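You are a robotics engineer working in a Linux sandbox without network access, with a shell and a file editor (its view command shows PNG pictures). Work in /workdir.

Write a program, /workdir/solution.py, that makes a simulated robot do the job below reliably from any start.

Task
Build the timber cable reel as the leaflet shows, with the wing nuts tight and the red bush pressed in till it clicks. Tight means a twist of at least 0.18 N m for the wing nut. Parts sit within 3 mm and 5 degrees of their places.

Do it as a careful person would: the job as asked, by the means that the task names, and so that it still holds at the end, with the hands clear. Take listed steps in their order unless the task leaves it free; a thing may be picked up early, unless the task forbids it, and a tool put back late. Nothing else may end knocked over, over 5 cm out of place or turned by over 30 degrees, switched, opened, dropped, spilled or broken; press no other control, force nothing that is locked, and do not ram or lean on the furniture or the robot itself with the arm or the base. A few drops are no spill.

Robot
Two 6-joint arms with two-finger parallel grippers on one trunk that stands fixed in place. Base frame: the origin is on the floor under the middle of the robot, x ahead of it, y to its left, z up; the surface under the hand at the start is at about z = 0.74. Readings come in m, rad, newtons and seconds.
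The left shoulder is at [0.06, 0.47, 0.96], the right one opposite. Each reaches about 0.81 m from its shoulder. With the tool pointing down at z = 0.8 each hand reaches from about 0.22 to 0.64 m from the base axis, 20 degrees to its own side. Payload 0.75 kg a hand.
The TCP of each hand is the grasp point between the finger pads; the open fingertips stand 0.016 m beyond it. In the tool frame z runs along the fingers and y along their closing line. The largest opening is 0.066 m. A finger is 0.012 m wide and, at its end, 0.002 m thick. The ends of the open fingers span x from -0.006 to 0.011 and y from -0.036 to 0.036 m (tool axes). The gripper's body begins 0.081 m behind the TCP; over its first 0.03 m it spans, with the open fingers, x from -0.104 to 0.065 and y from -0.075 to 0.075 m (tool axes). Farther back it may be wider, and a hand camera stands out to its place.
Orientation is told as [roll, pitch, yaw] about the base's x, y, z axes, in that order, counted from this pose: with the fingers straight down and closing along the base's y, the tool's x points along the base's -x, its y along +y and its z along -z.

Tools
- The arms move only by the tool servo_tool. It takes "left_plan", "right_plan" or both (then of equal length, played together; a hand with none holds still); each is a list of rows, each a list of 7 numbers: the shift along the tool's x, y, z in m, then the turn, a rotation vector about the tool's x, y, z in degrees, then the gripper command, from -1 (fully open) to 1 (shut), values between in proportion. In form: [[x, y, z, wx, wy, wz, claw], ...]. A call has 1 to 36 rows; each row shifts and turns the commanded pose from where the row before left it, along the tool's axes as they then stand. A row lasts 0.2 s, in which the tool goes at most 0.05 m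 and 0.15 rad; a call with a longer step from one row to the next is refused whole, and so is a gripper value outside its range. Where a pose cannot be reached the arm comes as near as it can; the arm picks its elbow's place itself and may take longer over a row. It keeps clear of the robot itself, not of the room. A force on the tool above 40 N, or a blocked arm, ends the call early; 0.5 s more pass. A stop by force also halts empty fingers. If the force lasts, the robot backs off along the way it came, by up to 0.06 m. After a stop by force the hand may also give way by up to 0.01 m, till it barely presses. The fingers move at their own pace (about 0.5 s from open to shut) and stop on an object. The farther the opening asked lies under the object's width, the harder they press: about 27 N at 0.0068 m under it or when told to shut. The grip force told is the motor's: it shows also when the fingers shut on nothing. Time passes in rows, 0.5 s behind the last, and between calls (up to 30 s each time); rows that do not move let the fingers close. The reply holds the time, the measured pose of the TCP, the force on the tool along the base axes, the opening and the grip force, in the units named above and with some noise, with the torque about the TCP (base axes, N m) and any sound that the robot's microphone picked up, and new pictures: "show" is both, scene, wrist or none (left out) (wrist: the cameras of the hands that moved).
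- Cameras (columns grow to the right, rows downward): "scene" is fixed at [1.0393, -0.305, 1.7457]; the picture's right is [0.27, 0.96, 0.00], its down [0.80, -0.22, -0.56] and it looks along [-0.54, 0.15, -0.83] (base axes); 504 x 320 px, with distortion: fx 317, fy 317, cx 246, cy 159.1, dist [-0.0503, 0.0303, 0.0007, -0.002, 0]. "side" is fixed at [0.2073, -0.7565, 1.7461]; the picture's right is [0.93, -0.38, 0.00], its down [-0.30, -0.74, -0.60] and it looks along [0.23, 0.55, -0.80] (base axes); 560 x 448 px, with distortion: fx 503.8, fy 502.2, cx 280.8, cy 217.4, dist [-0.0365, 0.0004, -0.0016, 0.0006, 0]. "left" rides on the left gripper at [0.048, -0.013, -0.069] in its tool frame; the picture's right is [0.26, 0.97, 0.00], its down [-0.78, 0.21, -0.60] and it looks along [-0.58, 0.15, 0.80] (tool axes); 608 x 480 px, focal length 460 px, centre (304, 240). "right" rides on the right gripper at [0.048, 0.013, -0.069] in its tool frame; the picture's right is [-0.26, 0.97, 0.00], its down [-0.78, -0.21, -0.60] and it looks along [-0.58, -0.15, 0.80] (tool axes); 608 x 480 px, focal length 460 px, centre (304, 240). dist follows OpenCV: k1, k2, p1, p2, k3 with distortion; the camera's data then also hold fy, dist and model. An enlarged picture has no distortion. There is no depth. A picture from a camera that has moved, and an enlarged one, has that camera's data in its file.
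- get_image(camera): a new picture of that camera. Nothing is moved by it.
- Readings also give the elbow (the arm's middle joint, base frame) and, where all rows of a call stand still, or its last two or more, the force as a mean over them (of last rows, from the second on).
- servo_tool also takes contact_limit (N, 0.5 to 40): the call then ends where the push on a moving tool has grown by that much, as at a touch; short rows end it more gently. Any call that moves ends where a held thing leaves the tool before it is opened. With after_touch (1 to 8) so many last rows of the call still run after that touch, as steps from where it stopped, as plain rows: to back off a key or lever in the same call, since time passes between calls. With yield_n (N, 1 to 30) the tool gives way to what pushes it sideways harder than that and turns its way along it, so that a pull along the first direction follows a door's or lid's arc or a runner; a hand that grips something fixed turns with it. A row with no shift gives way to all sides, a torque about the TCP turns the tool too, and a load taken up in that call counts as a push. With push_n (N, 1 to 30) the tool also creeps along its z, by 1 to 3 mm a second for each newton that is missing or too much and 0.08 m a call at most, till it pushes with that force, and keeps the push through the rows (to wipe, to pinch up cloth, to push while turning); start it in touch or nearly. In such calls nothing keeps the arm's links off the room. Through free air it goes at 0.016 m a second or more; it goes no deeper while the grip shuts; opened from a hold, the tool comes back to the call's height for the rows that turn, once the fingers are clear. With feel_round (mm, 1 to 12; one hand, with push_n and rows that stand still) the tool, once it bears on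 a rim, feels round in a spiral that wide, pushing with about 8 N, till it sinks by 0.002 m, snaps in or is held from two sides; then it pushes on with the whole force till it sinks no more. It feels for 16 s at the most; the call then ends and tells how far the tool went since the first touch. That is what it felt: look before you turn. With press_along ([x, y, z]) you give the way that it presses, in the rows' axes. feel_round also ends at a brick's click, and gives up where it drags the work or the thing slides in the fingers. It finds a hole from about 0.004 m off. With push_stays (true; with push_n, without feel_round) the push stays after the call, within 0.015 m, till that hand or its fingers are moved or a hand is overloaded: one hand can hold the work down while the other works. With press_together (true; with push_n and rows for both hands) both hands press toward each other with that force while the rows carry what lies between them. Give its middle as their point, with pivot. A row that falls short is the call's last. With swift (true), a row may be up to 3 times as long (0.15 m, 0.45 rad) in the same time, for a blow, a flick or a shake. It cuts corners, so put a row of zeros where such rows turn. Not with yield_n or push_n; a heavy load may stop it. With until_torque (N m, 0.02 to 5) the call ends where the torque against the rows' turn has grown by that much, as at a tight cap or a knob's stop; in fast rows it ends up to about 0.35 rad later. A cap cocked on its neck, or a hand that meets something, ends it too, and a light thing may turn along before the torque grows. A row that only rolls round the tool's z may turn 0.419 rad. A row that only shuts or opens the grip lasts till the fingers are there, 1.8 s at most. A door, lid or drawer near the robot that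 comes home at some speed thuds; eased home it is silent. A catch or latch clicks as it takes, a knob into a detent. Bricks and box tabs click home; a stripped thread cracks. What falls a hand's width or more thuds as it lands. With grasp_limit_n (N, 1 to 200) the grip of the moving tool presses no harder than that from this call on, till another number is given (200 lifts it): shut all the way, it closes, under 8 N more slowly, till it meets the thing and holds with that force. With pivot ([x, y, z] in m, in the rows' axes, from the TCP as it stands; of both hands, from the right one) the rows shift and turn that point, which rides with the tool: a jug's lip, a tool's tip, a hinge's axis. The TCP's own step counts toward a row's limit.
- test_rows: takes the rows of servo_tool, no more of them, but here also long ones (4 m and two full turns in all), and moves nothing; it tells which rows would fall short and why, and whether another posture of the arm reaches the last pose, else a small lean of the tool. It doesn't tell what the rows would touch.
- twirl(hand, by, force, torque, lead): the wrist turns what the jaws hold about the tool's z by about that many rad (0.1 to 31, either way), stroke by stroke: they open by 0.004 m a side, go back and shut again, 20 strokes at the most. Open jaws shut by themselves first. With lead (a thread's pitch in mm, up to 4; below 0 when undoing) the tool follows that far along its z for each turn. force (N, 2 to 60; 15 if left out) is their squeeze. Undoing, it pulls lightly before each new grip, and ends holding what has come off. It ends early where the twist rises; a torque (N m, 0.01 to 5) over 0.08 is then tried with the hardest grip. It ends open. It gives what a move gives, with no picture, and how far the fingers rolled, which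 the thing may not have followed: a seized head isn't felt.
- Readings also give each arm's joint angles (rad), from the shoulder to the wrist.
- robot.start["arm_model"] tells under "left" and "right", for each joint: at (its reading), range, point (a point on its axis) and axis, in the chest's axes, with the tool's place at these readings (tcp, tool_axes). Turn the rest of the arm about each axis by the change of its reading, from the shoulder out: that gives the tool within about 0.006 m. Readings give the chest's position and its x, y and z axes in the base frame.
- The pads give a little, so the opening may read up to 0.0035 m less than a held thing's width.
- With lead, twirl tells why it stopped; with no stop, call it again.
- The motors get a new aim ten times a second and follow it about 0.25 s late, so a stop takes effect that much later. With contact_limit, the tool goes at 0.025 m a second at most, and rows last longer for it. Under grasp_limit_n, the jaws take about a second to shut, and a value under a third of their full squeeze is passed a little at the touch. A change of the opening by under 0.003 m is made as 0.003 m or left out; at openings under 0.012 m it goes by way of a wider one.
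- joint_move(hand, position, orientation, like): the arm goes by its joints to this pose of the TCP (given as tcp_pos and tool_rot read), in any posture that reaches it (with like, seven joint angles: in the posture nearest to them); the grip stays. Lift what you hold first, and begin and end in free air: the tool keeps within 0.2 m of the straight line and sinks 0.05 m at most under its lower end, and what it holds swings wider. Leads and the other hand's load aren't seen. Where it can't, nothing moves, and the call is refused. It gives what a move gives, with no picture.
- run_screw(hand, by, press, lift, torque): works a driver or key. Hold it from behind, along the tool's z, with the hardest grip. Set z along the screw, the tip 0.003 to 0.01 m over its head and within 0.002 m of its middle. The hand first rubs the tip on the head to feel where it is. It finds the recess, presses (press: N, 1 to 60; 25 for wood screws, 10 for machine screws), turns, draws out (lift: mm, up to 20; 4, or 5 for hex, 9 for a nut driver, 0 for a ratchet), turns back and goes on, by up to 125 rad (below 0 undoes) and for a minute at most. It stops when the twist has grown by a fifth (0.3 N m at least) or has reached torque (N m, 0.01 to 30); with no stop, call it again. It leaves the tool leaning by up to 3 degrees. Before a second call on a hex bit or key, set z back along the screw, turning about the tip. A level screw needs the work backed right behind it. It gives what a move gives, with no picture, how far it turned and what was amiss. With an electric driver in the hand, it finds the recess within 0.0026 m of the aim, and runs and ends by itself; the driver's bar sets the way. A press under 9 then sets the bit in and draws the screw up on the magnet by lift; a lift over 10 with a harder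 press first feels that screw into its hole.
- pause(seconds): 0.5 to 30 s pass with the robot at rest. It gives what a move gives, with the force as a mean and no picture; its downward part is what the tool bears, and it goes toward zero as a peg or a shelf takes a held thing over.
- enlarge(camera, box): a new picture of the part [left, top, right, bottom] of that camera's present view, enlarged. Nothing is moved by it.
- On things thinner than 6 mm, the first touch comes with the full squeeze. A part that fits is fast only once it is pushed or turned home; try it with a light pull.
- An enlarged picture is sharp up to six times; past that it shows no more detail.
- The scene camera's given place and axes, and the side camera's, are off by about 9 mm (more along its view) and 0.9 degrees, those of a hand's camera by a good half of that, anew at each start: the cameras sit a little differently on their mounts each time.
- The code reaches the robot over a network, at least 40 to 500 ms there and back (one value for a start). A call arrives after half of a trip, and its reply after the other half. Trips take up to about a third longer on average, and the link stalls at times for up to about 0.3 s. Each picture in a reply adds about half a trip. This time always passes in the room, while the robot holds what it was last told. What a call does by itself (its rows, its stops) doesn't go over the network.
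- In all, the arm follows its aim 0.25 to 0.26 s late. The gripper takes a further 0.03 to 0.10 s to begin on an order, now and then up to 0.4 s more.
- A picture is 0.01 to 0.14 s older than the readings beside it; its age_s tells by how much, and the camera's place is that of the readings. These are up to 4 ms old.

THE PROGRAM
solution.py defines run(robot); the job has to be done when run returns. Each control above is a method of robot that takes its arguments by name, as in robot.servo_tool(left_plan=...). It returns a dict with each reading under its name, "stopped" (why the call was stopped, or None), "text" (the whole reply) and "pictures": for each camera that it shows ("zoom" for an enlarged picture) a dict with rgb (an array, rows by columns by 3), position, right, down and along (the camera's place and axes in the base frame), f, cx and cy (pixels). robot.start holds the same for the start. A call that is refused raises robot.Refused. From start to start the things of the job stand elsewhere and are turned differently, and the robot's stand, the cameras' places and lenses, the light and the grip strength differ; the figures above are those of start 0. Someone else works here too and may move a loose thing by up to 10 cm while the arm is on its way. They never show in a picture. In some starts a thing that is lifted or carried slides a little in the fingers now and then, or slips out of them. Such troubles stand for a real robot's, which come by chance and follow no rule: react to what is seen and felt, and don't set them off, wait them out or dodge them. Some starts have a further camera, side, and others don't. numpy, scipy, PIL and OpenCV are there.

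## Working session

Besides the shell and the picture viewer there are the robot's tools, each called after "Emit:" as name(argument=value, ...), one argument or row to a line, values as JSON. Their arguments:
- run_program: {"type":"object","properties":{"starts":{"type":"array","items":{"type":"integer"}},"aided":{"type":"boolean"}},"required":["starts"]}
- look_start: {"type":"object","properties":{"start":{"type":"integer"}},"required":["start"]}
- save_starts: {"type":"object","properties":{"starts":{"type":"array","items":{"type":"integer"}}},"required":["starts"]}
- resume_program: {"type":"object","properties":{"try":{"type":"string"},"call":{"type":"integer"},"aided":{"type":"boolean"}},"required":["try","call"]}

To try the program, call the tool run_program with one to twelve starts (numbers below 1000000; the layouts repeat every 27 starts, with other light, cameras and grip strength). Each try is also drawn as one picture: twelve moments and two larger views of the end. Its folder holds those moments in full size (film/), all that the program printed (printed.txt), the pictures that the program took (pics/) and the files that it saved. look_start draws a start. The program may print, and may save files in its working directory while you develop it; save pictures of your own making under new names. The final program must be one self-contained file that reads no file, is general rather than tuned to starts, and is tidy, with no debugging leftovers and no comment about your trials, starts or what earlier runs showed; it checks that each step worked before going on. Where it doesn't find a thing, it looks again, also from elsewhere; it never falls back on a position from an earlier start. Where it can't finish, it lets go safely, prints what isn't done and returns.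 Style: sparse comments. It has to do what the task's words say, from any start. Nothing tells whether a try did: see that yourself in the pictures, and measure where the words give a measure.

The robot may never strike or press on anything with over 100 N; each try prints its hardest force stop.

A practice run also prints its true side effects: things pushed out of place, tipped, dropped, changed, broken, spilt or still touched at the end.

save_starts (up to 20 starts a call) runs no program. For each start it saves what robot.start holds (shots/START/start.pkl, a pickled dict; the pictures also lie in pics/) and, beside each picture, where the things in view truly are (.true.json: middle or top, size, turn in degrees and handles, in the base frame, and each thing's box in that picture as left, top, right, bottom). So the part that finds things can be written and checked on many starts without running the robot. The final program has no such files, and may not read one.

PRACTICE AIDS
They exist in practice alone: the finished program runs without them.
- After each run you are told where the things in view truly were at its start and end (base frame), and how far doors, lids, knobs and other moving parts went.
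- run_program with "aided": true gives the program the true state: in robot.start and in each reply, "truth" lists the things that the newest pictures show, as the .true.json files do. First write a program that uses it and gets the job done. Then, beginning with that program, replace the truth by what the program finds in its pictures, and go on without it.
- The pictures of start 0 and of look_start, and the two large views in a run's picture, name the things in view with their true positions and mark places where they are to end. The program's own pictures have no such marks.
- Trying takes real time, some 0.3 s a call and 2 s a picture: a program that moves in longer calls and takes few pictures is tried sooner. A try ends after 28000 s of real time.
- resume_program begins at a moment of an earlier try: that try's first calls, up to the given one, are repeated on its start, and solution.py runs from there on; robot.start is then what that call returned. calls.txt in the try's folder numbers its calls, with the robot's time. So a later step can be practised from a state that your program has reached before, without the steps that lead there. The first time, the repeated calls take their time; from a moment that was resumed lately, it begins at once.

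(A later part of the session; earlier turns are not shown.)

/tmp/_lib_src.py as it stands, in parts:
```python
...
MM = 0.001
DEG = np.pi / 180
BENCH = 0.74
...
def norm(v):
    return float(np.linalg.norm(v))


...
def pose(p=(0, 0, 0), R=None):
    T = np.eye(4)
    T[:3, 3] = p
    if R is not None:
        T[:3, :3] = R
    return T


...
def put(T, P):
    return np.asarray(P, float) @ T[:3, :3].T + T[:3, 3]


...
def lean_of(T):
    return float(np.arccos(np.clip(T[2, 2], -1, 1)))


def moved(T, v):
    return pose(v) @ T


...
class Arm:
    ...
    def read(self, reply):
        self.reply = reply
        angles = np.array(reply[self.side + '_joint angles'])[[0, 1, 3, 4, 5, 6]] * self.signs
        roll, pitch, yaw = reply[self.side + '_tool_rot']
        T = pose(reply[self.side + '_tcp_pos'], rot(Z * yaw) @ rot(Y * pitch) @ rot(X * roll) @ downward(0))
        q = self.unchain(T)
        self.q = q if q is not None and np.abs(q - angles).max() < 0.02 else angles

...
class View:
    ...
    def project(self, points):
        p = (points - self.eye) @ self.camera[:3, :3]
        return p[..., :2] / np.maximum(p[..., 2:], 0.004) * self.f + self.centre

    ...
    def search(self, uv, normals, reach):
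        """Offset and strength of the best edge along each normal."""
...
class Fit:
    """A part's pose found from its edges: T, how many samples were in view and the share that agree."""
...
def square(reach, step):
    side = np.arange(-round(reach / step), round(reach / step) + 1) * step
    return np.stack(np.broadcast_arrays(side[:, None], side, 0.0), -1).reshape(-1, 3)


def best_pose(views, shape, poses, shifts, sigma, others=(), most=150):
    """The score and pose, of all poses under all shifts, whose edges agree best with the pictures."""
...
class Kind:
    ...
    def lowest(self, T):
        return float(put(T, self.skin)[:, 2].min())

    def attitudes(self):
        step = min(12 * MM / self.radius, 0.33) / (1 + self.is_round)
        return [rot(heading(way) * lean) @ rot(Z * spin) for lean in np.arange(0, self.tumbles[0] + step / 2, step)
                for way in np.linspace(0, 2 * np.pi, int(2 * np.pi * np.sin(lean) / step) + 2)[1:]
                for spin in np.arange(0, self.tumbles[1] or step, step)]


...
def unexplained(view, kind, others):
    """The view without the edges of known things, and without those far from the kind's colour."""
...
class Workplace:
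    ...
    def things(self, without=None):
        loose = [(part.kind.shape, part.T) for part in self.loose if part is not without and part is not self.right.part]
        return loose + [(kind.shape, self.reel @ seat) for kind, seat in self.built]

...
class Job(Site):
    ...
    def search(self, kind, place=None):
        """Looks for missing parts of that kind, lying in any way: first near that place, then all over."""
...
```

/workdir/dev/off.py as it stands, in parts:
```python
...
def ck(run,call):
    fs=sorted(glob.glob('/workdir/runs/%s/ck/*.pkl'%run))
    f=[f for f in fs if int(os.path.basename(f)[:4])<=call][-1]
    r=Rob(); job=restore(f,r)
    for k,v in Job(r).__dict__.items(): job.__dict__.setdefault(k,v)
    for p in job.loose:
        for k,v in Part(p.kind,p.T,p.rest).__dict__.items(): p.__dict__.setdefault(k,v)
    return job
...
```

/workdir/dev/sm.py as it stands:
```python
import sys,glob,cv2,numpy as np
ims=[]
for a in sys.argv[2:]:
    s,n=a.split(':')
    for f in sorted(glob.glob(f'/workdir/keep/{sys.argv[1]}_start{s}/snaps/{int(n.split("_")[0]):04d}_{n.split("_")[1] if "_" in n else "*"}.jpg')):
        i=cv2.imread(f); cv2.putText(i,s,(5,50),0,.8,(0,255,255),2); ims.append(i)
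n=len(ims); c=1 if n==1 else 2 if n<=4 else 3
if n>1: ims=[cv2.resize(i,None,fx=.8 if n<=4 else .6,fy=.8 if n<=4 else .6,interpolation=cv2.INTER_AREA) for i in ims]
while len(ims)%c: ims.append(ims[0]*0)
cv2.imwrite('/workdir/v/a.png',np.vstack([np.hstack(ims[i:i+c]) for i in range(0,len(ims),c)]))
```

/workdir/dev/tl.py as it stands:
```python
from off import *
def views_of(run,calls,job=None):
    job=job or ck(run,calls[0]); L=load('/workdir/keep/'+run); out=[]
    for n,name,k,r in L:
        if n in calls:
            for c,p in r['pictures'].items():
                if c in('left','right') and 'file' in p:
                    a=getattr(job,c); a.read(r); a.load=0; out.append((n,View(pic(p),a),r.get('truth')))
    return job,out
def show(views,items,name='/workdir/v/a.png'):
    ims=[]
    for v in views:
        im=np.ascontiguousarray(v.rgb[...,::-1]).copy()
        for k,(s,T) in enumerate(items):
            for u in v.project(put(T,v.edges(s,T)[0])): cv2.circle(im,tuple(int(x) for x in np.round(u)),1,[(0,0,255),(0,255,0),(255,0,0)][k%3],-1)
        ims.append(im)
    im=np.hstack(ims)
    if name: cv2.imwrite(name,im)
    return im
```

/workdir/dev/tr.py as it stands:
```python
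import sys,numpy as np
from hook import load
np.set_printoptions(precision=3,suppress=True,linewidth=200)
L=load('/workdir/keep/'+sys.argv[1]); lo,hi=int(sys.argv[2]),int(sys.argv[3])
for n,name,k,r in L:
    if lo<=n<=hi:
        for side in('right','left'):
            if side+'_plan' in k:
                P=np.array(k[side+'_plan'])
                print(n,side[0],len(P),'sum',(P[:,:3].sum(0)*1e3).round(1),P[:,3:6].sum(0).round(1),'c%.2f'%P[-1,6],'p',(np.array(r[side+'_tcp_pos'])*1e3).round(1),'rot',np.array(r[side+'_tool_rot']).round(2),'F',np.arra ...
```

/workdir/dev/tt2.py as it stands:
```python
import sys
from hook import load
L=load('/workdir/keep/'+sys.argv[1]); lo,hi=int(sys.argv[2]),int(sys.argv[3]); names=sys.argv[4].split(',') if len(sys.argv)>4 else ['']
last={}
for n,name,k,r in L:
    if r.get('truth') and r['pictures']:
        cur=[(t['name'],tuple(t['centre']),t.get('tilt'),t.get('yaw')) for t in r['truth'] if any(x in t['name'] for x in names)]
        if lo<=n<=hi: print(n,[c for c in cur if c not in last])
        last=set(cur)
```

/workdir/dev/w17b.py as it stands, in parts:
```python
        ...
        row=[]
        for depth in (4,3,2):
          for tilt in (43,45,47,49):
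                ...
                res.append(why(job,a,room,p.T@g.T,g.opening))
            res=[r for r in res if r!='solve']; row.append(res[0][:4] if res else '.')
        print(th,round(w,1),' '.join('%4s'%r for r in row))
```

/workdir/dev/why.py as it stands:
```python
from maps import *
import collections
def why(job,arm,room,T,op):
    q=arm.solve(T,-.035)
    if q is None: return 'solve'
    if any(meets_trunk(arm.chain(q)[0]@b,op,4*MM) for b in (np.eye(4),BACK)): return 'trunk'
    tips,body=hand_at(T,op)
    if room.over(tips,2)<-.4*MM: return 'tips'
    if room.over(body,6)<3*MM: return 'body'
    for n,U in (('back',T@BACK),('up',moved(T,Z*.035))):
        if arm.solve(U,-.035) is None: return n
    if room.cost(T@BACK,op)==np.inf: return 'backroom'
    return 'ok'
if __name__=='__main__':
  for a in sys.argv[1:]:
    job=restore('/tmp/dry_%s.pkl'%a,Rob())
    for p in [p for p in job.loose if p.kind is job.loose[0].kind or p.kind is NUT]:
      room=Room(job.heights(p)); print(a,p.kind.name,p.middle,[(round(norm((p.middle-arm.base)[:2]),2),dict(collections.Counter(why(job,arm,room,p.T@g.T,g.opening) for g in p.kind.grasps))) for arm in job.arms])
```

View /workdir/v/a.png

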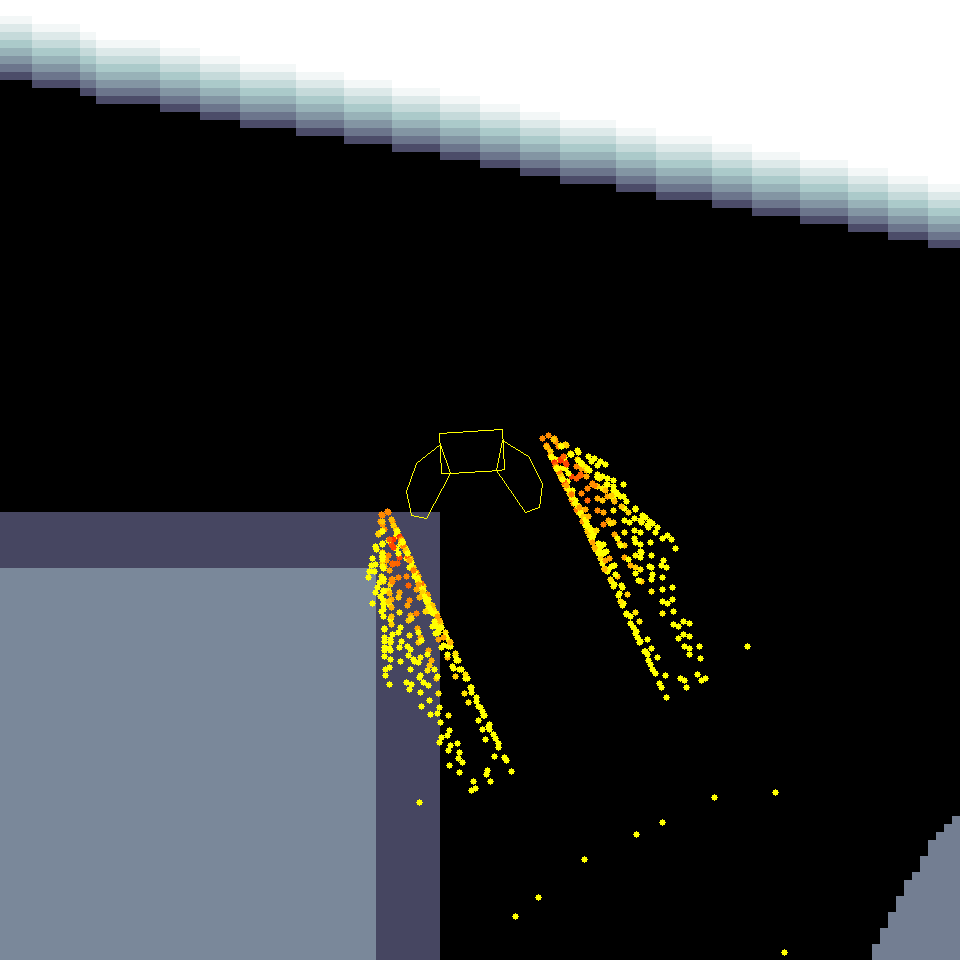

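View /workdir/v/b.png

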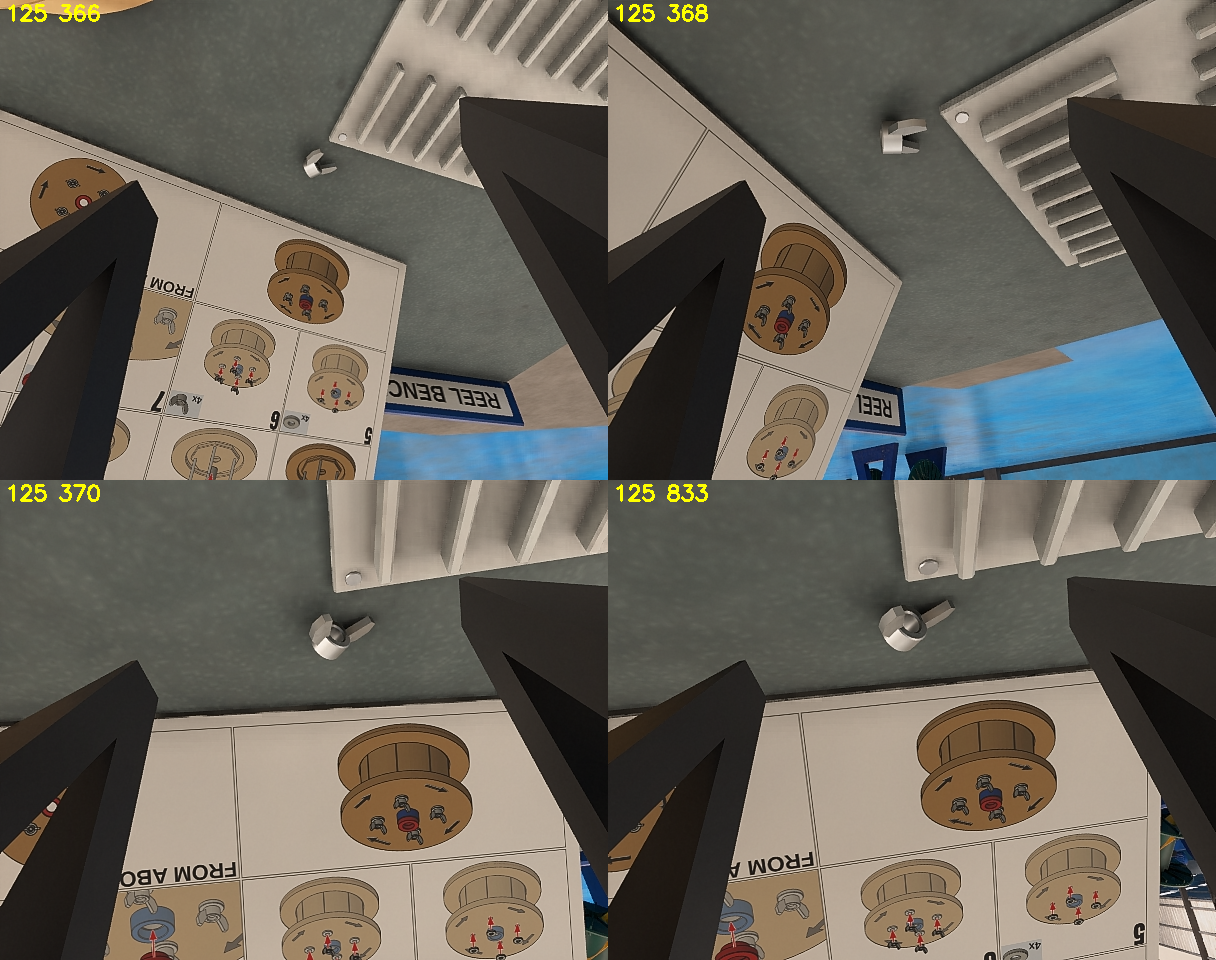

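```bash
cd /workdir/dev; sed -i "s/res=\[r for r in res if r!='solve'\]; row/res=sorted([r for r in res if r!='solve'],key=lambda r:r!='ok'); row/; s/for depth in (4,3,2)/for depth in (4,2,1.5)/" w17b.py; python3 w17b.py | cut -c1-120; cat tf2.py | head -60; awk '$1>=365 && $1<=372' ../keep/029_start125/dbg.txt | cut -c1-200; python3 tr.py 029_start125 365 372;  python3 tr.py 029_start125 830 840
```

```text
029_start125 [636.55 -39.35 748.  ] axis -176.56054379677917 radial 36.74643411676511 0.7196483397434663 [ 0.06 -0.47  0
 [ 3.05  1.22  3.11  3.05  2.2   3.05]] x [-0.06  1.    0.  ] [-0. -0. -1.]
-50 30.7    .    .    .    .    .    .    .    .    .    .    .    .
-42 31.1    .    .    .    .    .    .    .    .    .    .    .    .
-34 32.1    .    .    .    .    .    .    .    .    .    .    .    .
-26 32.7    .    .    .    .    .    .    .    .    .    .    .    .
-18 33.2    .    .    .    .    .    .    .    .    .    .    .    .
-10 33.5    .    .    .    .    .    .    .    .    .    .    .    .
-2 34.0    .    .    .    .    .    .    .    .    .    .    .    .
6 33.8    .    .    .    .    .    .    .    .    .    .    .    .
14 33.5    .    . tips tips    .   ok tips tips    .   ok tips tips
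22 32.8 tips tips tips tips   ok   ok   ok   ok   ok   ok   ok   ok
30 32.5 tips tips tips tips   ok   ok   ok body   ok   ok   ok body
38 31.6 tips tips tips tips   ok   ok   ok body   ok   ok   ok body
46 31.0    .    . tips tips    .    . body   ok    .    . body   ok
025_start44 [632.05 -31.87 748.  ] axis -177.1454759757901 radial 37.44179344473964 0.7204960846406788 [ 0.06 -0.47  0.9
 [ 3.05  1.22  3.11  3.05  2.2   3.05]] x [-0.05  1.    0.  ] [-0. -0. -1.]
-50 30.7    .    .    .    .    .    .    .    .    .    .    .    .
-42 31.1    .    .    .    .    .    .    .    .    .    .    .    .
-34 32.1    .    .    .    .    .    .    .    .    .    .    .    .
-26 32.7    .    .    .    .    .    .    .    .    .    .    .    .
-18 33.2    .    .    .    .    .    .    .    .    .    .    .    .
-10 33.5    .    .    .    .    .    .    .    .    .    .    .    .
-2 34.0    .    .    .    .    .    .    .    .    .    .    .    .
6 33.8    .    .    .    .    .    .    .    .    .    .    .    .
14 33.5    .    .    . tips    .    . tips tips    .    . tips tips
22 32.8 tips tips tips tips tips tips tips tips tips tips tips tips
30 32.5 tips tips tips tips tips tips tips tips tips tips tips tips
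38 31.6 tips tips tips tips body body body body body body body body
46 31.0    .    . tips tips    .    . body body    .    . body body
from tl import *
import why, collections
CASES={'81':('028_start81',[451,452],TUBE,None,507),'82':('028_start82',[390,391],TUBE,None,445),'98':('028_start98',[352,353],STAVE,(593.4,73.8,746),425),
'93a':('028_start93',[565,747],STAVE,(415,100,746),774),'93b':('028_start93',[706,705],STAVE,(567,117,750),700),'90':('028_start90',[1062,1061],NUT,(359,-25,740),1088)}
for key in sys.argv[1:]:
    run,calls,kind,place,c=CASES[key]
    job,vs=views_of(run,calls,ck(run,c))
    views=[v for _,v,_ in vs][:2]
    place=np.array(place)*MM if place else at(job.reel)+Z*FLOOR
    if key=='93a': job.loose=[p for p in job.loose if p.kind is not STAVE]
    t=time.time(); parts=find_tumbled(views,kind,place,.04,job.things()); p=parts[0]
    print(key,'t %.0f'%(time.time()-t),round(p.score,2),p.middle*1e3,round(lean_of(p.T)/DEG),p.support)
    job.loose.append(p)
    for a in job.arms: a.part=None; a.reply=dict(a.reply,pictures={})
    save(job,'/tmp/tum_%s.pkl'%key)
    room=Room(job.heights(p))
    print([(round(norm((p.middle-arm.base)[:2]),2),dict(collections.Counter(why.why(job,arm,room,p.T@g.T,g.opening) for g in p.kind.grasps))) for arm in job.arms])
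365 787   see wing nut 0.32 137 [  17.6    9.7   -4.3 -322.8   97.9 -137.7]
365 787 TROUBLE Lost('the wing nut was lost from sight')
368 798   closer wing nut [637.2 -40.  758. ] [740.] []
369 801   tumbled []
370 815   closer wing nut [637.2 -40.  740. ] [740.] [(0.32, array([642.6, -27.3, 748. ]))]
371 816   tumbled [(0.32, array([642.6, -27.3, 748. ]), 90)]
371 816   found wing nut 0.32 [642.6 -27.3 748. ] 90 True
365 r 1 sum [0. 0. 0.] [0. 0. 0.] c-0.08 p [608.4 -56.9 799.8] rot [-0.03 -0.84  0.69] F [14.  9. -7.] w36.0 t787.1  
366 r 8 sum [   3.2   29.  -222.8] [ 1.2 35.4  1.3] c-1.00 p [ 490.6 -114.8  985.4] rot [-0.02 -0.22  0.65] F [ 1.  1. -5.] w65.9 t789.6  
367 r 10 sum [  67.9 -156.2   37.6] [-13.2  -6.7 -50.3] c-1.00 p [ 605.1 -244.7  943.5] rot [-0.03 -0.38  1.56] F [8. 3. 3.] w65.9 t794.8  
368 r 6 sum [-90.5  25.5 126.7] [ 6.8 -0.5 16. ] c-1.00 p [ 598.5 -113.5  862.1] rot [-0.03 -0.39  1.25] F [-17.  -9.  -0.] w65.9 t797.9  
369 r 12 sum [ 6.9 98.4 11.1] [28.1 -9.  61.4] c-1.00 p [534.1 -25.4 842.4] rot [ 0.   -0.63  0.07] F [1. 2. 3.] w65.9 t801.3  
370 r 4 sum [-19.4 -12.6   6.5] [-2.1 10.9 -4.2] c-1.00 p [552.4 -37.7 842.2] rot [-0.01 -0.43  0.16] F [-14. -15.   1.] w65.9 t814.6  
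371 r 4 sum [14.5 16.4 -9.2] [  1.1 -12.3   5. ] c-1.00 p [534.2 -25.4 825.2] rot [ 0.   -0.63  0.06] F [13. 16. -4.] w65.9 t816.3  
372 r 10 sum [  62.7 -186.8 -192.2] [ -4.1  43.1 -28.6] c-1.00 p [ 459.8 -220.4 1029.5] rot [-0.03  0.18  0.49] F [ 0.  0. -5.] w65.9 t831.4  
830 r 3 sum [-0. -0. -0.] [ 0. -0.  0.] c-1.00 p [ 494.2 -209.9  922.7] rot [ 0.03 -0.01 -2.26] F [ 3.  2. -5.] w65.9 t1712.3  
831 r 26 sum [ 53.8  56.8 -46.5] [  -8.9   -2.2 -167.2] c-1.00 p [ 496.8 -103.6  987.8] rot [-0.03 -0.22  0.66] F [-12. -10.  -3.] w65.9 t1720.4  
832 r 10 sum [  64. -158.   24.] [-13.4  -8.4 -49.8] c-1.00 p [ 612.1 -232.   944.7] rot [-0.03 -0.38  1.56] F [-11.  -3.  -1.] w65.9 t1726.3  
833 r 14 sum [-64.8 157.5 148. ] [28.6 -7.4 74.8] c-1.00 p [563.8 -25.1 814.8] rot [-0.   -0.62  0.18] F [1. 2. 3.] w65.9 t1731.5  
834 r 30 sum [ 364.5 -591.3 -187.2] [ 3.4 37.8  2.5] c-1.00 p [ 198.2 -625.4 1026.9] rot [-0.03  0.01  0.  ] F [ 5. -4.  2.] w65.9 t1738.2  
835 l 29 sum [-525.4 -535.5  305.7] [ 10.6 -37.6  29.2] c-1.00 p [583.8  10.1 816.7] rot [-0.02 -0.6  -0.56] F [-13.  11.   1.] w65.9 t1744.6  
836 l 28 sum [ 526.   518.  -320.8] [-10.6  38.1 -28.3] c-1.00 p [ 201.5  621.9 1026.7] rot [-0.    0.    0.03] F [4. 3. 2.] w65.9 t1757.5  
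837 r 28 sum [-576.3  416.4  252.2] [-10.1 -27.9 -40.5] c-1.00 p [572.5 -66.1 863.9] rot [-0.02 -0.42  0.77] F [3. 1. 4.] w65.9 t1763.7  
838 r 8 sum [ 7.6 59.7  8.2] [ 18.  -11.4  35.6] c-1.00 p [539.5 -12.3 841.6] rot [ 0.   -0.63  0.06] F [-3. -4.  2.] w65.9 t1766.3  
839 r 3 sum [ -0.  -10.9   2.3] [-4.1 -0.7 -4.6] c-1.00 p [540.7 -25.6 822.2] rot [-0.01 -0.63  0.18] F [12. 16. -4.] w65.9 t1782.3  
840 r 3 sum [ 9.3 10.3 11.7] [4.  0.8 4.3] c-1.00 p [539.4 -13.7 825.1] rot [-0.   -0.63  0.08] F [-11. -14.   2.] w65.9 t1783.7  
```

```bash
cd /workdir/dev; cat > tf4.py <<'E'
from tl import *
run,calls,c=sys.argv[1],[int(x) for x in sys.argv[2].split(',')],int(sys.argv[3]); place=np.array([float(x) for x in sys.argv[4].split(',')])*MM; kind=NUT
job,vs=views_of(run,calls,ck(run,c)); views=[v for _,v,_ in vs]
job.loose=[p for p in job.loose if p.kind is not NUT or norm(p.middle-place)>.03]
others=job.things(); reach=.05
starts = [pose(place - R @ kind.middle, R) for R in kind.attitudes()]
starts = [moved(T, Z * (place[2] - kind.lowest(T))) for T in starts]
spread, shifts = [0.01, 0.01, 0.01, 0.2, 0.2, 0.2], square(reach, 3 * MM)
ims=[]
for view in views:
    plain = unexplained(view, kind, others)
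    trials = sorted((best_pose([plain], kind.shape, [T], shifts, 5, most=60) for T in starts), key=first)
    res=[]
    for s,T in trials[-25:]:
        f=Fit([view], kind.shape, T, spread, (14, 9, 5, 3), others, pivot=kind.middle)
        res.append((f.share,s,f))
    res.sort(key=first)
    for sh,s,f in res[-5:]: print(round(sh,2),round(s,2),f.seen,put(f.T,kind.middle)*1e3,round(lean_of(f.T)/DEG),round((kind.lowest(f.T)-BENCH)*1e3,1))
    print('joint',[round(Fit(views, kind.shape, f.T, spread, (12, 7, 4, 2), others, pivot=kind.middle).share,2) for _,_,f in res[-5:]])
    im=show([view],[(kind.shape,res[-1][2].T)],None); u=view.project(put(res[-1][2].T,kind.middle)).astype(int); u=np.clip(u,60,420)
    ims.append(np.vstack([im,cv2.resize(im[u[1]-60:u[1]+60,u[0]-76:u[0]+76],None,fx=4,fy=4,interpolation=cv2.INTER_CUBIC)]))
cv2.imwrite('/workdir/v/a.png',np.hstack(ims))
E
python3 tf4.py 029_start125 370,371 364 637.2,-40,740
```

```text
0.37 0.32 123 [599.81   9.   748.4 ] 87 -4.4
0.39 0.35 144 [587.4  -20.27 763.68] 75 9.3
0.41 0.39 137 [588.54 -20.18 761.87] 91 6.2
0.41 0.32 146 [699.   -95.05 746.15] 65 -5.4
0.45 0.4 155 [599.92  -7.88 737.7 ] 60 -16.1
joint [0.26, 0.28, 0.39, 0.45, 0.38]
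0.47 0.3 146 [688.01 -41.12 752.2 ] 78 2.4
0.49 0.3 136 [694.61 -94.19 747.81] 78 -2.0
0.51 0.29 157 [593.33  -7.74 747.35] 59 -6.5
0.55 0.35 160 [690.   -82.57 752.82] 67 1.4
0.58 0.29 141 [698.58 -94.07 746.16] 75 -4.2
joint [0.57, 0.54, 0.44, 0.53, 0.53]
```

```bash
cd /workdir/dev; cat > tch.py <<'E'
import re,sys,glob,numpy as np,collections
rows=collections.defaultdict(list)
for f in sorted(glob.glob('/workdir/keep/%s_start*/dbg.txt'%sys.argv[1])):
    what=None; L=open(f).read().split('\n')
    for i,l in enumerate(L):
        m=re.match(r'(\d+) \d+ (pick|set) (\w+) (.*)',l)
        if m: what=m.group(2)+' '+(m.group(4).split('[')[0].strip())
        m=re.match(r'(\d+) \d+   touch ([\d.]+) \[(.*?)\] \[(.*?)\]',l)
        if m:
            g=[float(x) for x in m.group(3).split()]; F=[float(x) for x in m.group(4).split(',')]
            w=re.search(r'grip ([\d.]+)',L[i+1])
            rows[what].append((float(m.group(2)),g[2],F[2],float(w.group(1)) if w else 0,f.split('/')[3][-3:],int(m.group(1))))
for k,v in rows.items():
    print(k,len(v))
    for b in sorted({r[0] for r in v}):
        s=[r for r in v if r[0]==b]; z=np.array([r[1] for r in s]); print('  beyond',b,len(s),'z mean %.1f sd %.1f'%(z.mean(),z.std()),'max',np.sort(z)[-4:],'Fz',np.percentile([r[2] for r in s],[10,50,90]).round(1))
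for r in sorted(rows['pick washer'],key=lambda r:r[3])[:8]: print(r)
for r in sorted([r for r in rows['pick wing nut'] if r[3]>20],key=lambda r:r[3])[:8]: print(r)
E
python3 tch.py 029; grep -B9 "missed the washer" ../keep/029_start10[25]/dbg.txt | cut -c1-220; grep -B8 "does not reach there" ../keep/029_start109/dbg.txt | cut -c1-200
```

```text
set  175
  beyond 2.0 58 z mean 1.1 sd 0.9 max [2.5 2.7 4.2 4.2] Fz [ 8.2 10.  14.4]
  beyond 5.5 115 z mean 0.0 sd 0.8 max [1.6 1.7 1.8 2.6] Fz [ 3.4  6.8 11.8]
  beyond 9.000000000000002 2 z mean -3.4 sd 2.1 max [-5.6 -1.3] Fz [8.8 9.2 9.7]
pick washer 29
  beyond 2.0 17 z mean 0.8 sd 0.4 max [1.1 1.1 1.2 1.9] Fz [ 7.9  9.  10.9]
  beyond 5.5 12 z mean 0.6 sd 0.4 max [0.9 0.9 1.  1.2] Fz [ 6.6  9.7 17.3]
pick wing nut 82
  beyond 2.0 39 z mean 0.9 sd 0.5 max [1.5 1.6 1.9 2.2] Fz [ 8.6 10.6 14.2]
  beyond 5.5 43 z mean -0.1 sd 0.8 max [1.  1.1 1.6 1.8] Fz [ 6.9 10.4 17.3]
(5.5, 0.4, 16.9, 21.1, '102', 408)
(2.0, 0.7, 7.9, 21.3, '104', 369)
(5.5, 0.4, 9.5, 21.3, '105', 386)
(5.5, 1.0, 15.2, 21.3, '105', 428)
(2.0, 0.8, 8.1, 21.3, '105', 455)
(2.0, 0.7, 9.0, 21.3, '105', 484)
(2.0, 0.5, 9.3, 21.3, '107', 385)
(5.5, 0.8, 6.6, 21.3, '109', 369)
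(5.5, -0.4, 12.5, 29.4, '125', 54)
(5.5, -0.6, 8.8, 29.5, '104', 735)
(5.5, 0.6, 8.6, 29.7, '109', 411)
(5.5, 0.4, 9.0, 32.2, '104', 750)
(2.0, 1.9, 9.3, 32.2, '125', 529)
(5.5, -0.6, 12.8, 32.3, '100', 464)
(2.0, 1.4, 14.2, 32.3, '102', 656)
(2.0, 0.4, 8.4, 32.3, '102', 671)
../keep/029_start102/dbg.txt-398 830   touch 2.0 [ 0.3 -0.1  0.5  3.8 -0.7  1.9] [-1.2, -2.0, 9.2]
../keep/029_start102/dbg.txt-400 832 === step 12 cpu 70 pics 100
../keep/029_start102/dbg.txt-400 832 fetch washer 0.2
../keep/029_start102/dbg.txt-400 832 pick right washer [ 336.4 -180.1  854. ] tilt 0 q [ 0.8  0.3  1.8 -0.   1.  -0.2]
../keep/029_start102/dbg.txt-401 834   see washer 0.86 70 [ 1.2 -0.  -1.8  0.8  0.5  0. ]
../keep/029_start102/dbg.txt-402 835   settle 0 [ 0.7  0.3 -0.   3.6  0.3  1.6] 0.0
../keep/029_start102/dbg.txt-406 838   settle 3 [-1.2 -0.7  0.   0.4  8.  -0.1] 5.2
../keep/029_start102/dbg.txt-408 840   touch 5.5 [ 1.4  0.7  0.4 -1.9 -7.2 -1.9] [-4.9, -5.5, 16.9]
../keep/029_start102/dbg.txt-409 841   grip 21.1 33.2 [ 1.4  0.7  0.4 -1.9 -7.2 -1.9] True 11
../keep/029_start102/dbg.txt:409 841 TROUBLE Trouble('the fingers missed the washer')
--
../keep/029_start105/dbg.txt-396 879   sits washer [-0.3  0.4 -0.3 -0.5 -0.4 -0. ]
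../keep/029_start105/dbg.txt-396 879 === step 11 cpu 84 pics 109
../keep/029_start105/dbg.txt-396 879 fetch washer inf
../keep/029_start105/dbg.txt-396 879 shift washer [('right', 0.73), ('left', 1.06)]
../keep/029_start105/dbg.txt-396 879 pick right washer [331.6 155.8 756. ] tilt 30 q [ 1.2  1.1  0.8 -0.1  0.8  0.2]
../keep/029_start105/dbg.txt-397 884   see washer 0.83 81 [-0.1  0.4 -0.   4.  -1.3 -0. ]
../keep/029_start105/dbg.txt-399 886   settle 1 [-1.5 -0.5  0.3  6.6 -1.7  3.7] -0.3
../keep/029_start105/dbg.txt-402 889   settle 2 [-0.4 -0.  -1.1  7.5 -4.   3.1] 1.1
../keep/029_start105/dbg.txt-403 891   grip 21.0 26.9 [ 0.5  0.1  1.1 -7.5  4.  -3.1] False 12
../keep/029_start105/dbg.txt:403 891 TROUBLE Trouble('the fingers missed the washer')
419 937 pick left wing nut [294.  126.1 756.1] tilt 75 q [-0.8  0.6  1.7 -0.3  1.  -0.9]
420 955   see wing nut 0.85 115 [  1.2  -1.6   1.  334.7  88.    7.4]
421 956   settle 0 [ 0.4 -1.6  1.7  4.9 -1.  -3.6] -1.7
422 958   settle 0 [ 0.2  0.5 -0.  -4.4 -0.5  2.2] 6.3
423 958   touch 2.0 [-0.1 -1.6  0.7 -4.7  3.1 -1.7] [-0.4, 2.1, 10.6]
424 960   grip 32.5 27.8 [-0.1 -1.6  0.7 -4.7  3.1 -1.7] True 11
425 961 set left [318.  -42.  857.2] q None
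426 968   held [0.89, 0.92] 105 [ 0.5  0.1  0.1 -0.7  0.8  9.9]
426 968 TROUBLE Trouble('the left hand does not reach there')
--
524 1170 pick left wing nut [377.5 310.2 748. ] tilt 75 q [-0.2  0.4  2.2 -0.5  0.6 -1.3]
526 1182   see wing nut 0.88 104 [ 1.4 -1.   2.5 -3.3 48.4 -9.4]
527 1183   settle 0 [-0.8 -0.9  0.4  1.6  0.5  0.1] -0.4
528 1184   settle 0 [-0.7  0.7 -0.   4.   0.1  1.6] 5.9
529 1185   touch 2.0 [ 1.8 -1.3  0.9 -2.1 -3.6 -0.3] [-5.3, 2.4, 14.8]
530 1187   grip 32.5 27.6 [ 1.8 -1.3  0.9 -2.1 -3.6 -0.3] True 15
531 1188 set left [314.  -48.  857.2] q [-0.8  1.1  0.6 -0.9  1.7  1.8]
533 1197   held [0.78, 0.81] 103 [  0.8   0.2   0.4 -60.8   0.6  26.4]
533 1197 TROUBLE Trouble('the left hand does not reach there')
```

```bash
cd /workdir/dev; awk '$1>=555 && $1<=600' ../keep/029_start105/dbg.txt | cut -c1-220; python3 tr.py 029_start105 566 580; python3 tt2.py 029_start105 550 590 lower,upper,nut | cut -c1-300; python3 sm.py 029 105:567_held 105:577_see 105:582_see 105:583_see
```

```text
555 1200   settle 2 [ 0.   0.1  0.  11.5 -4.1  3. ] -0.1
557 1205     turned 1.6 p [ 386.8 -266.1  882.7] q6 2.686 w 32.5 F [6.2, 6.0, 1.5] Tz 0.07 None  sl [  0.4 -13.8 -10.   -3.8   5.1   9.7] 
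559 1209   see wing nut 0.85 142 [-1.2 -1.   0.   0.  -0.3  4. ]
560 1210   settle 1 [-1.  -0.1  0.5  3.1 -5.3  3.7] -0.5
562 1215     turned 1.0 p [ 385.9 -267.3  881.6] q6 2.684 w 32.5 F [5.1, 2.4, 0.4] Tz 0.08 None  sl [ -1.5 -14.5  -9.   -0.6   0.1  11.2] 
564 1218   see wing nut 0.81 137 [ -0.3  -0.3  -0.2   0.8  -0.7 -11. ]
565 1219   settle 1 [-0.1  0.3 -0.9  1.  -3.6  6.8] 0.9
567 1225     turned 0.3 p [ 386.1 -267.7  883.7] q6 2.679 w 32.5 F [2.4, 1.6, -1.0] Tz 0.16 None  sl [  1.7 -12.   -7.7  -4.9   3.7  20.7] 
569 1228   see wing nut 0.75 140 [ 0.4 -0.2  0.2 -0.7 -2.9 -3.5]
571 1230   settle 2 [ 0.3 -0.2 -0.1  1.3 -2.1  0.9] 0.1
575 1236   tighten 0.06 [-16. -14.] 0.0
575 1236     turned -0.3 p [ 389.  -270.3  881.1] q6 0.707 w 19.0 F [2.0, 0.3, 0.2] Tz -0.08 None  sl [  0.4 -14.   -8.4   0.9   4.1   4.1] 
577 1240   see wing nut 0.22 111 [  -0.7    4.9   -1.2    0.5   -0.8 -683.7]
577 1240 TROUBLE Trouble('the wing nut is not seen on its rod')
579 1243 === step 14 cpu 97 pics 140
580 1244   reel 0.14 121 [ 6.9  4.4  1.6 -0.2  0.8  5.4]
580 1244 TROUBLE Moved('the reel was lost from sight')
581 1249   reel 0.12 355 [ 5.5  2.2 -1.2 -0.1 -0.9 -4.1]
581 1249   reel 0.95 275 [ 0.  -0.1 -0.3  3.4  2.5  7.2]
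581 1249 === step 14 cpu 98 pics 142
582 1254   reel 0.89 125 [ 0.2 -0.3 -0.5  2.7  9.   0.4]
582 1254   see wing nut 0.25 155 [  -2.7   -2.2    1.7    1.1   -1.6 1476.6]
582 1254 TROUBLE Trouble('the wing nut is not seen on its rod')
582 1254 === step 14 cpu 98 pics 143
583 1255   reel 0.89 123 [ 0.7 -0.1 -0.6  3.1 11.2  1.7]
583 1255   see wing nut 0.24 131 [  -4.8   -1.1   -4.7    0.3    0.4 1456.1]
583 1255 TROUBLE Lost('the wing nut was lost from sight')
585 1267   closer wing nut [ 409.2 -286.3  854. ] [854. 858.] [(0.46, array([ 411.2, -286.5,  864.5]))]
586 1271   tumbled [(0.46, array([ 411.2, -286.5,  864.5]), 0)]
586 1271   found wing nut 0.46 [ 411.2 -286.5  864.5] 0 True
586 1271 === step 14 cpu 110 pics 147
587 1282   reel 0.87 175 [ 1.1 -0.7 -0.7  6.   2.9 -3.1]
587 1282   see wing nut 0.77 133 [ 0.7  0.4  0.5 -3.5 -1.  -1.1]
588 1283   settle 0 [-0.1  0.  -0.6  2.1  4.2 -5.9] 0.6
600 1294   tighten 0.06 [ 7. 13. 19. 26. 25. 23. 24. 13. 15.  6.] 0.24666666666666667
600 1294     turned 0.0 p [ 409.1 -288.   881.9] q6 -1.068 w 31.6 F [0.3, 0.1, 1.4] Tz 0.12 None  sl [ -2.  -13.3  -9.1   2.7   1.3  45.5] 
566 r 3 sum [3.2 0.4 5.1] [-0.3  1.   0.2] c1.00 p [ 379.6 -272.1  885. ] rot [0.03 0.02 0.98] F [5. 4. 0.] w32.5 t1220.6  
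567 r 16 sum [0. 0. 0.] [  0.    0.  180.2] c1.00 p [ 379.4 -272.1  884.6] rot [-0.03 -0.02 -2.15] F [ 2.  2. -1.] w32.5 t1224.8  
568 r 3 sum [ 0.6  0.  -0.7] [ 0.1  0.4 -0.9] c-0.33 p [ 379.4 -271.9  884.5] rot [-0.03 -0.02 -2.15] F [6. 4. 0.] w43.7 t1226.1  
569 r 8 sum [0. 0. 0.] [   0.     0.  -180.2] c-0.33 p [ 379.9 -272.9  884.6] rot [0.03 0.02 0.98] F [ 2.  1. -1.] w43.7 t1228.3  
570 r 1 sum [0.9 0.4 5.8] [-0.   0.9 -0.5] c-0.33 p [ 380.  -274.   884.2] rot [0.03 0.02 1.  ] F [-1. -2.  2.] w43.7 t1229.4  
571 r 1 sum [-1.8  0.9  1.6] [ 0.1 -0.2 -0.2] c-0.33 p [ 379.  -272.3  882.7] rot [0.03 0.02 1.  ] F [-2. -2.  3.] w43.7 t1230.3  
572 r 3 sum [ 0.3 -0.  -3.9] [ 0.1 -0.4  0.3] c1.00 p [ 379.3 -271.8  882.2] rot [0.03 0.02 1.01] F [3. 2. 0.] w32.5 t1231.5  
573 r 16 sum [0. 0. 0.] [  0.    0.  181.7] c1.00 p [ 381.9 -274.6  882.2] rot [-0.    0.03 -0.11] F [ 1.  2. -1.] w19.9 t1234.7 stopped in row 6 (right hand): the held thing left the tool; the commanded pose is now the measured one 
574 r 1 sum [0. 0. 0.] [0.  0.  2.3] c1.00 p [ 382.2 -274.7  882.2] rot [-0.    0.03 -0.14] F [ 1.  1. -1.] w19.6 t1235.5  
575 r 1 sum [0. 0. 0.] [0.  0.  2.3] c1.00 p [ 382.3 -274.7  882. ] rot [-0.    0.03 -0.18] F [2. 0. 0.] w19.0 t1236.4  
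576 r 3 sum [-0.4 -0.   0.2] [-0.1 -0.2 -0.2] c-0.33 p [ 382.4 -274.9  882. ] rot [-0.    0.03 -0.18] F [ 0.  1. -0.] w44.0 t1237.6  
577 r 8 sum [0. 0. 0.] [   0.     0.  -179.3] c-0.33 p [ 384.2 -276.   882.4] rot [ 0.   -0.02  2.91] F [5. 2. 1.] w44.8 t1239.9  
578 r 3 sum [ 2.1  0.9 -0.5] [-0.   0.3  2.2] c-0.72 p [ 383.9 -275.5  882.4] rot [ 0.   -0.02  2.92] F [0. 0. 0.] w56.8 t1241.3  
579 r 4 sum [  0.2  -1.6 -51.7] [ 0.7  0.7 -0.6] c-0.72 p [ 382.6 -277.3  925.8] rot [ 0.01 -0.02  2.92] F [-0.  1. -6.] w56.8 t1242.8  
580 r 3 sum [-1.4 -9.5  7.2] [-1.  -1.6 -2.9] c-0.33 p [ 385.2 -267.6  927.4] rot [ 0.01 -0.04  2.97] F [-6. -5. -1.] w43.7 t1244.1  
553 [('lower flange', (0.411, -0.22, 0.803), 0, 101.0), ('upper flange', (0.411, -0.22, 0.854), 0, -79.0)]
559 [('lower flange', (0.41, -0.221, 0.803), 0, 101.0), ('upper flange', (0.41, -0.221, 0.854), 0, -79.0)]
564 [('lower flange', (0.41, -0.222, 0.803), 0, 101.0), ('upper flange', (0.41, -0.222, 0.854), 0, -79.0)]
569 []
577 [('lower flange', (0.367, -0.245, 0.803), 0, 174.0), ('upper flange', (0.367, -0.245, 0.854), 0, -7.0)]
580 []
581 []
582 []
583 []
584 []
585 []
586 []
587 []
```

```bash
cd /workdir/dev; awk '$1>=205 && $1<=368' ../keep/029_start106/dbg.txt | grep -v "settle [012]\|reel 0.[89]" | cut -c1-150;  grep -B5 -A6 "stave was lost" ../keep/029_start105/dbg.txt | cut -c1-170
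```

```text
205 468   grip 15.2 28.0 [ 0.9  0.2  0.6 -2.6  2.9 -6.3] False 25
208 481   held [0.78, 0.79] 170 [-0.1  0.2  0.1 -2.5 -1.3 -5.2]
211 484   dip 0.0 -0.0
212 485   insert True [ 0.1 -0.7 -1.3  1.9 -1.5 -0.3]
215 490   see stave 0.84 78 [ 0.4 -1.2  2.6  1.8  0.1 -6.3]
215 490   sits stave [ 0.3 -1.5  0.6  1.8  0.1 -6.3]
215 490 === step 4 cpu 60 pics 68
215 490 fetch stave inf
215 490 shift stave [('left', 1.49)]
215 490 pick left stave [491.8 311.4 746. ] tilt 15 q [-0.3  0.7  1.3 -0.1  1.4 -0.3]
217 499   see stave 0.97 87 [-2.2  0.7 -2.7 -0.6  5.   6.8]
221 504   grip 15.2 27.9 [-0.6  1.1 -1.  -0.4 -2.4  5.4] False 25
222 505 set left [326.  46. 740.] q [-1.   0.8  1.  -0.1  1.5 -0.4]
223 509   held [0.77, 0.75] 166 [ 0.4 -0.1 -0.3 -5.5 -4.4  4.4]
226 512   touch 5.5 [-2.2 -0.7 -0.3  0.2  3.8 -7. ] [-6.6, 11.2, 5.2]
228 514 === step 4 cpu 61 pics 70
228 514 fetch stave 0.44
228 514 pick right stave [323.6  45.3 740. ] tilt 15 q [1.  1.  0.8 0.3 1.5 1.5]
230 525   see stave 0.94 68 [0.3 0.4 1.4 0.1 0.6 2.9]
234 530   grip 15.2 28.7 [-0.3  0.5 -1.3 -6.7  5.2  4.8] False 25
237 541   held [0.72, 0.77] 169 [ 0.1 -0.   0.3  2.1  0.3 -1.3]
237 541   reel 1.0 67 [ 0.6 -0.1  0.2 -1.   0.8 -2.5]
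241 544   dip 8.0 4.6
241 544   insert False [-0.4  0.2  7.6 -6.  -7.1  5.4]
243 547   held [0.69, 0.76] 169 [-0.2  0.2 -0.1 -2.2  0.   2.4]
243 547   reel 1.0 64 [-0.3 -0.2  0.3 -2.2  1.9 -1.9]
248 551   dip 8.0 4.5
248 551   insert False [-0.4  0.3  7.5 -9.7 -0.6  2.6]
250 554   held [0.69, 0.77] 156 [-0.   0.  -0.1 -1.2 -0.   1.5]
250 554   reel 1.0 66 [ 0.  -0.1  0.2 -2.   1.7 -0.3]
254 557   settle 3 [-0.6 -0.   0.   1.5 10.1 -6.1] 2.9
257 560   dip 8.0 5.0
257 560   insert False [  0.5   0.8   8.   -5.1 -14.7   7.2]
258 561 TROUBLE Trouble('the stave does not go in')
258 561 set right [ 446. -576.  740.] q [-0.3  0.5  1.6  0.   1.3  0. ]
260 570   held [0.74, 0.82] 155 [ 0.1  0.  -0.3 -2.5 -0.1  1.9]
262 572   touch 2.0 [-1.4 -0.3  2.  -2.9 -2.1 -2.8] [-1.3, 0.6, 11.1]
266 580   see tube 0.87 125 [-0.4 -0.4  0.8 -0.4  2.4  0. ]
266 580   sits tube [-0.1 -0.3  0.2 -0.4  2.4  0. ]
266 580   see stave 0.84 155 [ -1.1  -0.5   1.9  -4.5  -3.7 -11.2]
266 580   sits stave [ -0.9  -0.5   0.5  -4.5  -3.7 -11.2]
266 580   see stave 0.83 87 [ 0.4 -0.1  0.3 -1.9 -1.8 -2.9]
266 580   sits stave [ 0.5 -0.1  0.1 -1.9 -1.8 -2.9]
266 580   see stave 0.85 124 [  2.7  -1.1  -2.1   2.7  -5.8 -17. ]
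266 580   sits stave [  1.6  -1.5  -0.6   2.7  -5.8 -17. ]
266 580 === step 4 cpu 64 pics 77
266 580 fetch stave 0.39
266 580 pick right stave [ 444.7 -576.4  740. ] tilt 15 q [-0.3  0.5  1.6  0.   1.3  0. ]
267 584   see stave 0.99 98 [-2.8  1.3  2.5  4.9 -2.7  0.6]
270 588   grip 15.2 28.1 [-0.5  0.1  0.1 -1.3  4.1  2.1] False 25
273 598   held [0.81, 0.76] 169 [-0.6 -0.2 -0.5 -0.7  7.1  4.7]
273 598   reel 1.0 65 [ 0.6 -0.4  0.1 -0.9  1.3  0.3]
279 604   dip 8.0 0.7
280 605   insert True [ 7.6 -4.9  3.3 -1.4 -7.4 -7.9]
283 611   see stave 0.95 129 [-0.9  0.6 -2.6  0.9 -0.1  9.5]
283 611   sits stave [-0.7  0.3 -0.6  0.9 -0.1  9.5]
283 611 === step 5 cpu 65 pics 80
283 611 fetch stave inf
283 611 shift stave [('left', 2.04)]
283 611 pick left stave [586.5 259.7 746. ] tilt 30 q [-0.5  0.6  1.6  0.5  0.6  2.4]
285 623   see stave 0.99 118 [-1.2  1.   2.9  1.1  3.1  2.5]
288 627   grip 15.2 28.1 [-0.2 -1.   0.   5.6 -5.1  1.4] False 25
289 628 set left [326.  44. 740.] q [-1.2  0.6  1.6  0.7  0.9  1.5]
290 631   held [0.78, 0.77] 165 [ 0.4  0.5 -0.2  7.9  0.8  6.8]
293 634   touch 5.5 [  0.9  -0.4   1.1  -0.7 -10.4  -5.3] [0.4, 1.6, 8.1]
295 637 === step 5 cpu 66 pics 82
295 637 fetch stave 0.41
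295 637 pick right stave [327.3  43.5 740. ] tilt 15 q [ 1.2  0.9  1.  -0.3  1.2 -1.8]
297 650   see stave 0.98 57 [ 0.2  0.6  2.6 -0.   0.4  7.5]
303 656   grip 15.2 28.1 [ 0.5  1.   0.3  4.2  2.7 -2.8] False 25
306 665   held [0.78, 0.79] 171 [-0.3  0.2 -0.3 -2.   2.8 -2.8]
310 669   settle 3 [ 0.2  0.5  0.  -4.8  4.2 -5.5] 5.5
312 671   dip 4.0 1.3
313 672   insert True [ 0.4 -0.6  0.9  2.3  0.2 -0.5]
316 677   see stave 0.87 54 [ 0.8 -0.6 -5.   0.5 -0.6 -2.9]
316 677   sits stave [ 0.3 -0.6 -1.2  0.5 -0.6 -2.9]
316 677 === step 6 cpu 66 pics 85
316 677 fetch stave inf
316 677 shift stave [('left', 2.81)]
316 677 pick left stave [489.9 364.6 746. ] tilt 15 q [-0.2  0.6  1.4 -0.   1.4 -0.2]
318 686   see stave 0.98 60 [-0.2 -0.3 -3.  -0.1 -0.3  3.6]
324 692   settle 4 [-1.2  0.  -1.4 -4.7  8.4 -1. ] 1.4
325 693   grip 15.2 28.4 [ 1.1 -0.   1.4  4.7 -8.4  1. ] False 25
326 695   width 0.0
326 695 TROUBLE Lost('the stave was lost from sight')
330 704   closer stave [490.5 364.4 746. ] [746. 758.] [(0.63, array([489.9, 364.7, 796. ]))]
330 704   found stave 0.63 [489.9 364.7 796. ] 0 True
330 704 === step 6 cpu 70 pics 88
330 704 fetch stave inf
330 704 shift stave [('left', 2.81)]
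330 704 pick left stave [489.9 364.7 746. ] tilt 15 q [-0.2  0.6  1.4 -0.   1.4 -0.2]
331 707   see stave 0.93 87 [ 0.4 -0.2 -2.9  0.4  0.9  0.3]
334 711   grip 15.2 27.7 [-0.2 -0.3 -0.7 -2.1  0.  -0.6] False 25
335 712 set left [326.  44. 740.] q [-1.   0.8  1.  -0.1  1.5 -0.4]
336 716   held [0.8, 0.8] 168 [ 0.6 -0.1 -0.4 -9.5 -5.   0.5]
339 719   touch 5.5 [-0.  -0.7 -0.3 -1.9 -0.  -0.1] [-6.2, 10.7, 7.9]
341 722 === step 6 cpu 72 pics 90
341 722 fetch stave 2.09
341 722 pick right stave [326.   43.2 740. ] tilt 30 q [0.9 1.  0.7 0.5 1.5 1.4]
343 733   see stave 0.92 136 [-0.4  0.2  0.8 -0.5  0.4 -1.1]
347 738   grip 15.2 27.9 [-0.7  0.7 -1.7 -2.7  4.2 -1.4] False 25
349 744   held [0.84, 0.81] 165 [ 0.2 -0.6 -0.5  4.3  0.2  0.9]
352 748   dip 4.0 -1.7
353 749   insert True [ 0.3  1.5  0.3  7.9  0.4 -8.3]
356 753   see stave 0.92 108 [-0.4  0.4 -3.7 -2.9 10.9 -6.7]
356 753   sits stave [ 0.1  0.  -0.9 -2.9 10.9 -6.7]
356 753 === step 7 cpu 72 pics 93
356 753 fetch stave inf
356 753 shift stave [('left', 2.67)]
356 753 pick left stave [585.8 311.9 746. ] tilt 0 q [-0.3  0.8  1.   0.   1.3 -0.2]
358 763   see stave 0.8 76 [-1.3  0.8 -1.1  0.7  3.7  1.2]
363 768   grip 15.2 28.2 [-0.1  0.3 -0.9 -2.9  4.5 -0.1] False 21
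364 770   width 0.0
364 770 TROUBLE Lost('the stave was lost from sight')
368 779   closer stave [586.  311.3 746. ] [746. 758.] [(0.58, array([585.8, 311.7, 796. ]))]
368 779   found stave 0.58 [585.8 311.7 796. ] 0 True
368 779 === step 7 cpu 76 pics 96
368 779 fetch stave inf
368 779 shift stave [('left', 2.67)]
368 779 pick left stave [585.8 311.7 746. ] tilt 0 q [-0.3  0.8  1.   0.   1.3 -0.2]
78 233   see stave 1.0 102 [ 1.   0.3  1.7 -1.2  1.3  7.8]
81 236   settle 2 [ 0.5 -1.4  1.4 -2.7 -1.5 -2.9] -1.4
82 238   settle 0 [-0.1 -1.1 -0.6 -2.8  3.2  0.8] 0.6
83 239   grip 15.4 27.2 [ 0.1  1.1  0.6  2.8 -3.2 -0.8] False 25
84 241   width 0.0
84 241 TROUBLE Lost('the stave was lost from sight')
88 253   closer stave [506.3 108.  746. ] [746. 758.] [(0.59, array([505.1, 108.1, 796. ]))]
88 253   found stave 0.59 [505.1 108.1 796. ] 0 True
88 253 === step 1 cpu 50 pics 49
88 253 fetch stave inf
88 253 shift stave [('left', 1.42)]
88 253 pick left stave [505.1 108.1 746. ] tilt 15 q [-0.7  0.7  1.2  0.2  1.1  2.3]
--
151 382   see stave 1.0 81 [-0.7  1.3  1.6  6.7  0.9  5.6]
152 383   settle 0 [ 0.8  0.3 -0.2 -2.6 -2.   2.5] 0.2
154 385   settle 1 [-1.   0.6 -0.7 -1.1  7.8 -5.2] 0.6
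155 386   grip 15.1 26.9 [ 0.9 -0.7  0.6  1.1 -7.8  5.2] False 25
156 388   width 0.0
156 388 TROUBLE Lost('the stave was lost from sight')
160 401   closer stave [589.4 105.4 746. ] [746. 758.] []
161 405   tumbled [(0.92, array([589.4, 105.5, 795.3]), 0), (0.92, array([589.4, 105.5, 795.3]), 0)]
161 405   found stave 0.92 [589.4 105.5 795.3] 0 True
161 405 === step 3 cpu 67 pics 63
161 405 fetch stave inf
161 405 shift stave [('left', 1.82)]
```

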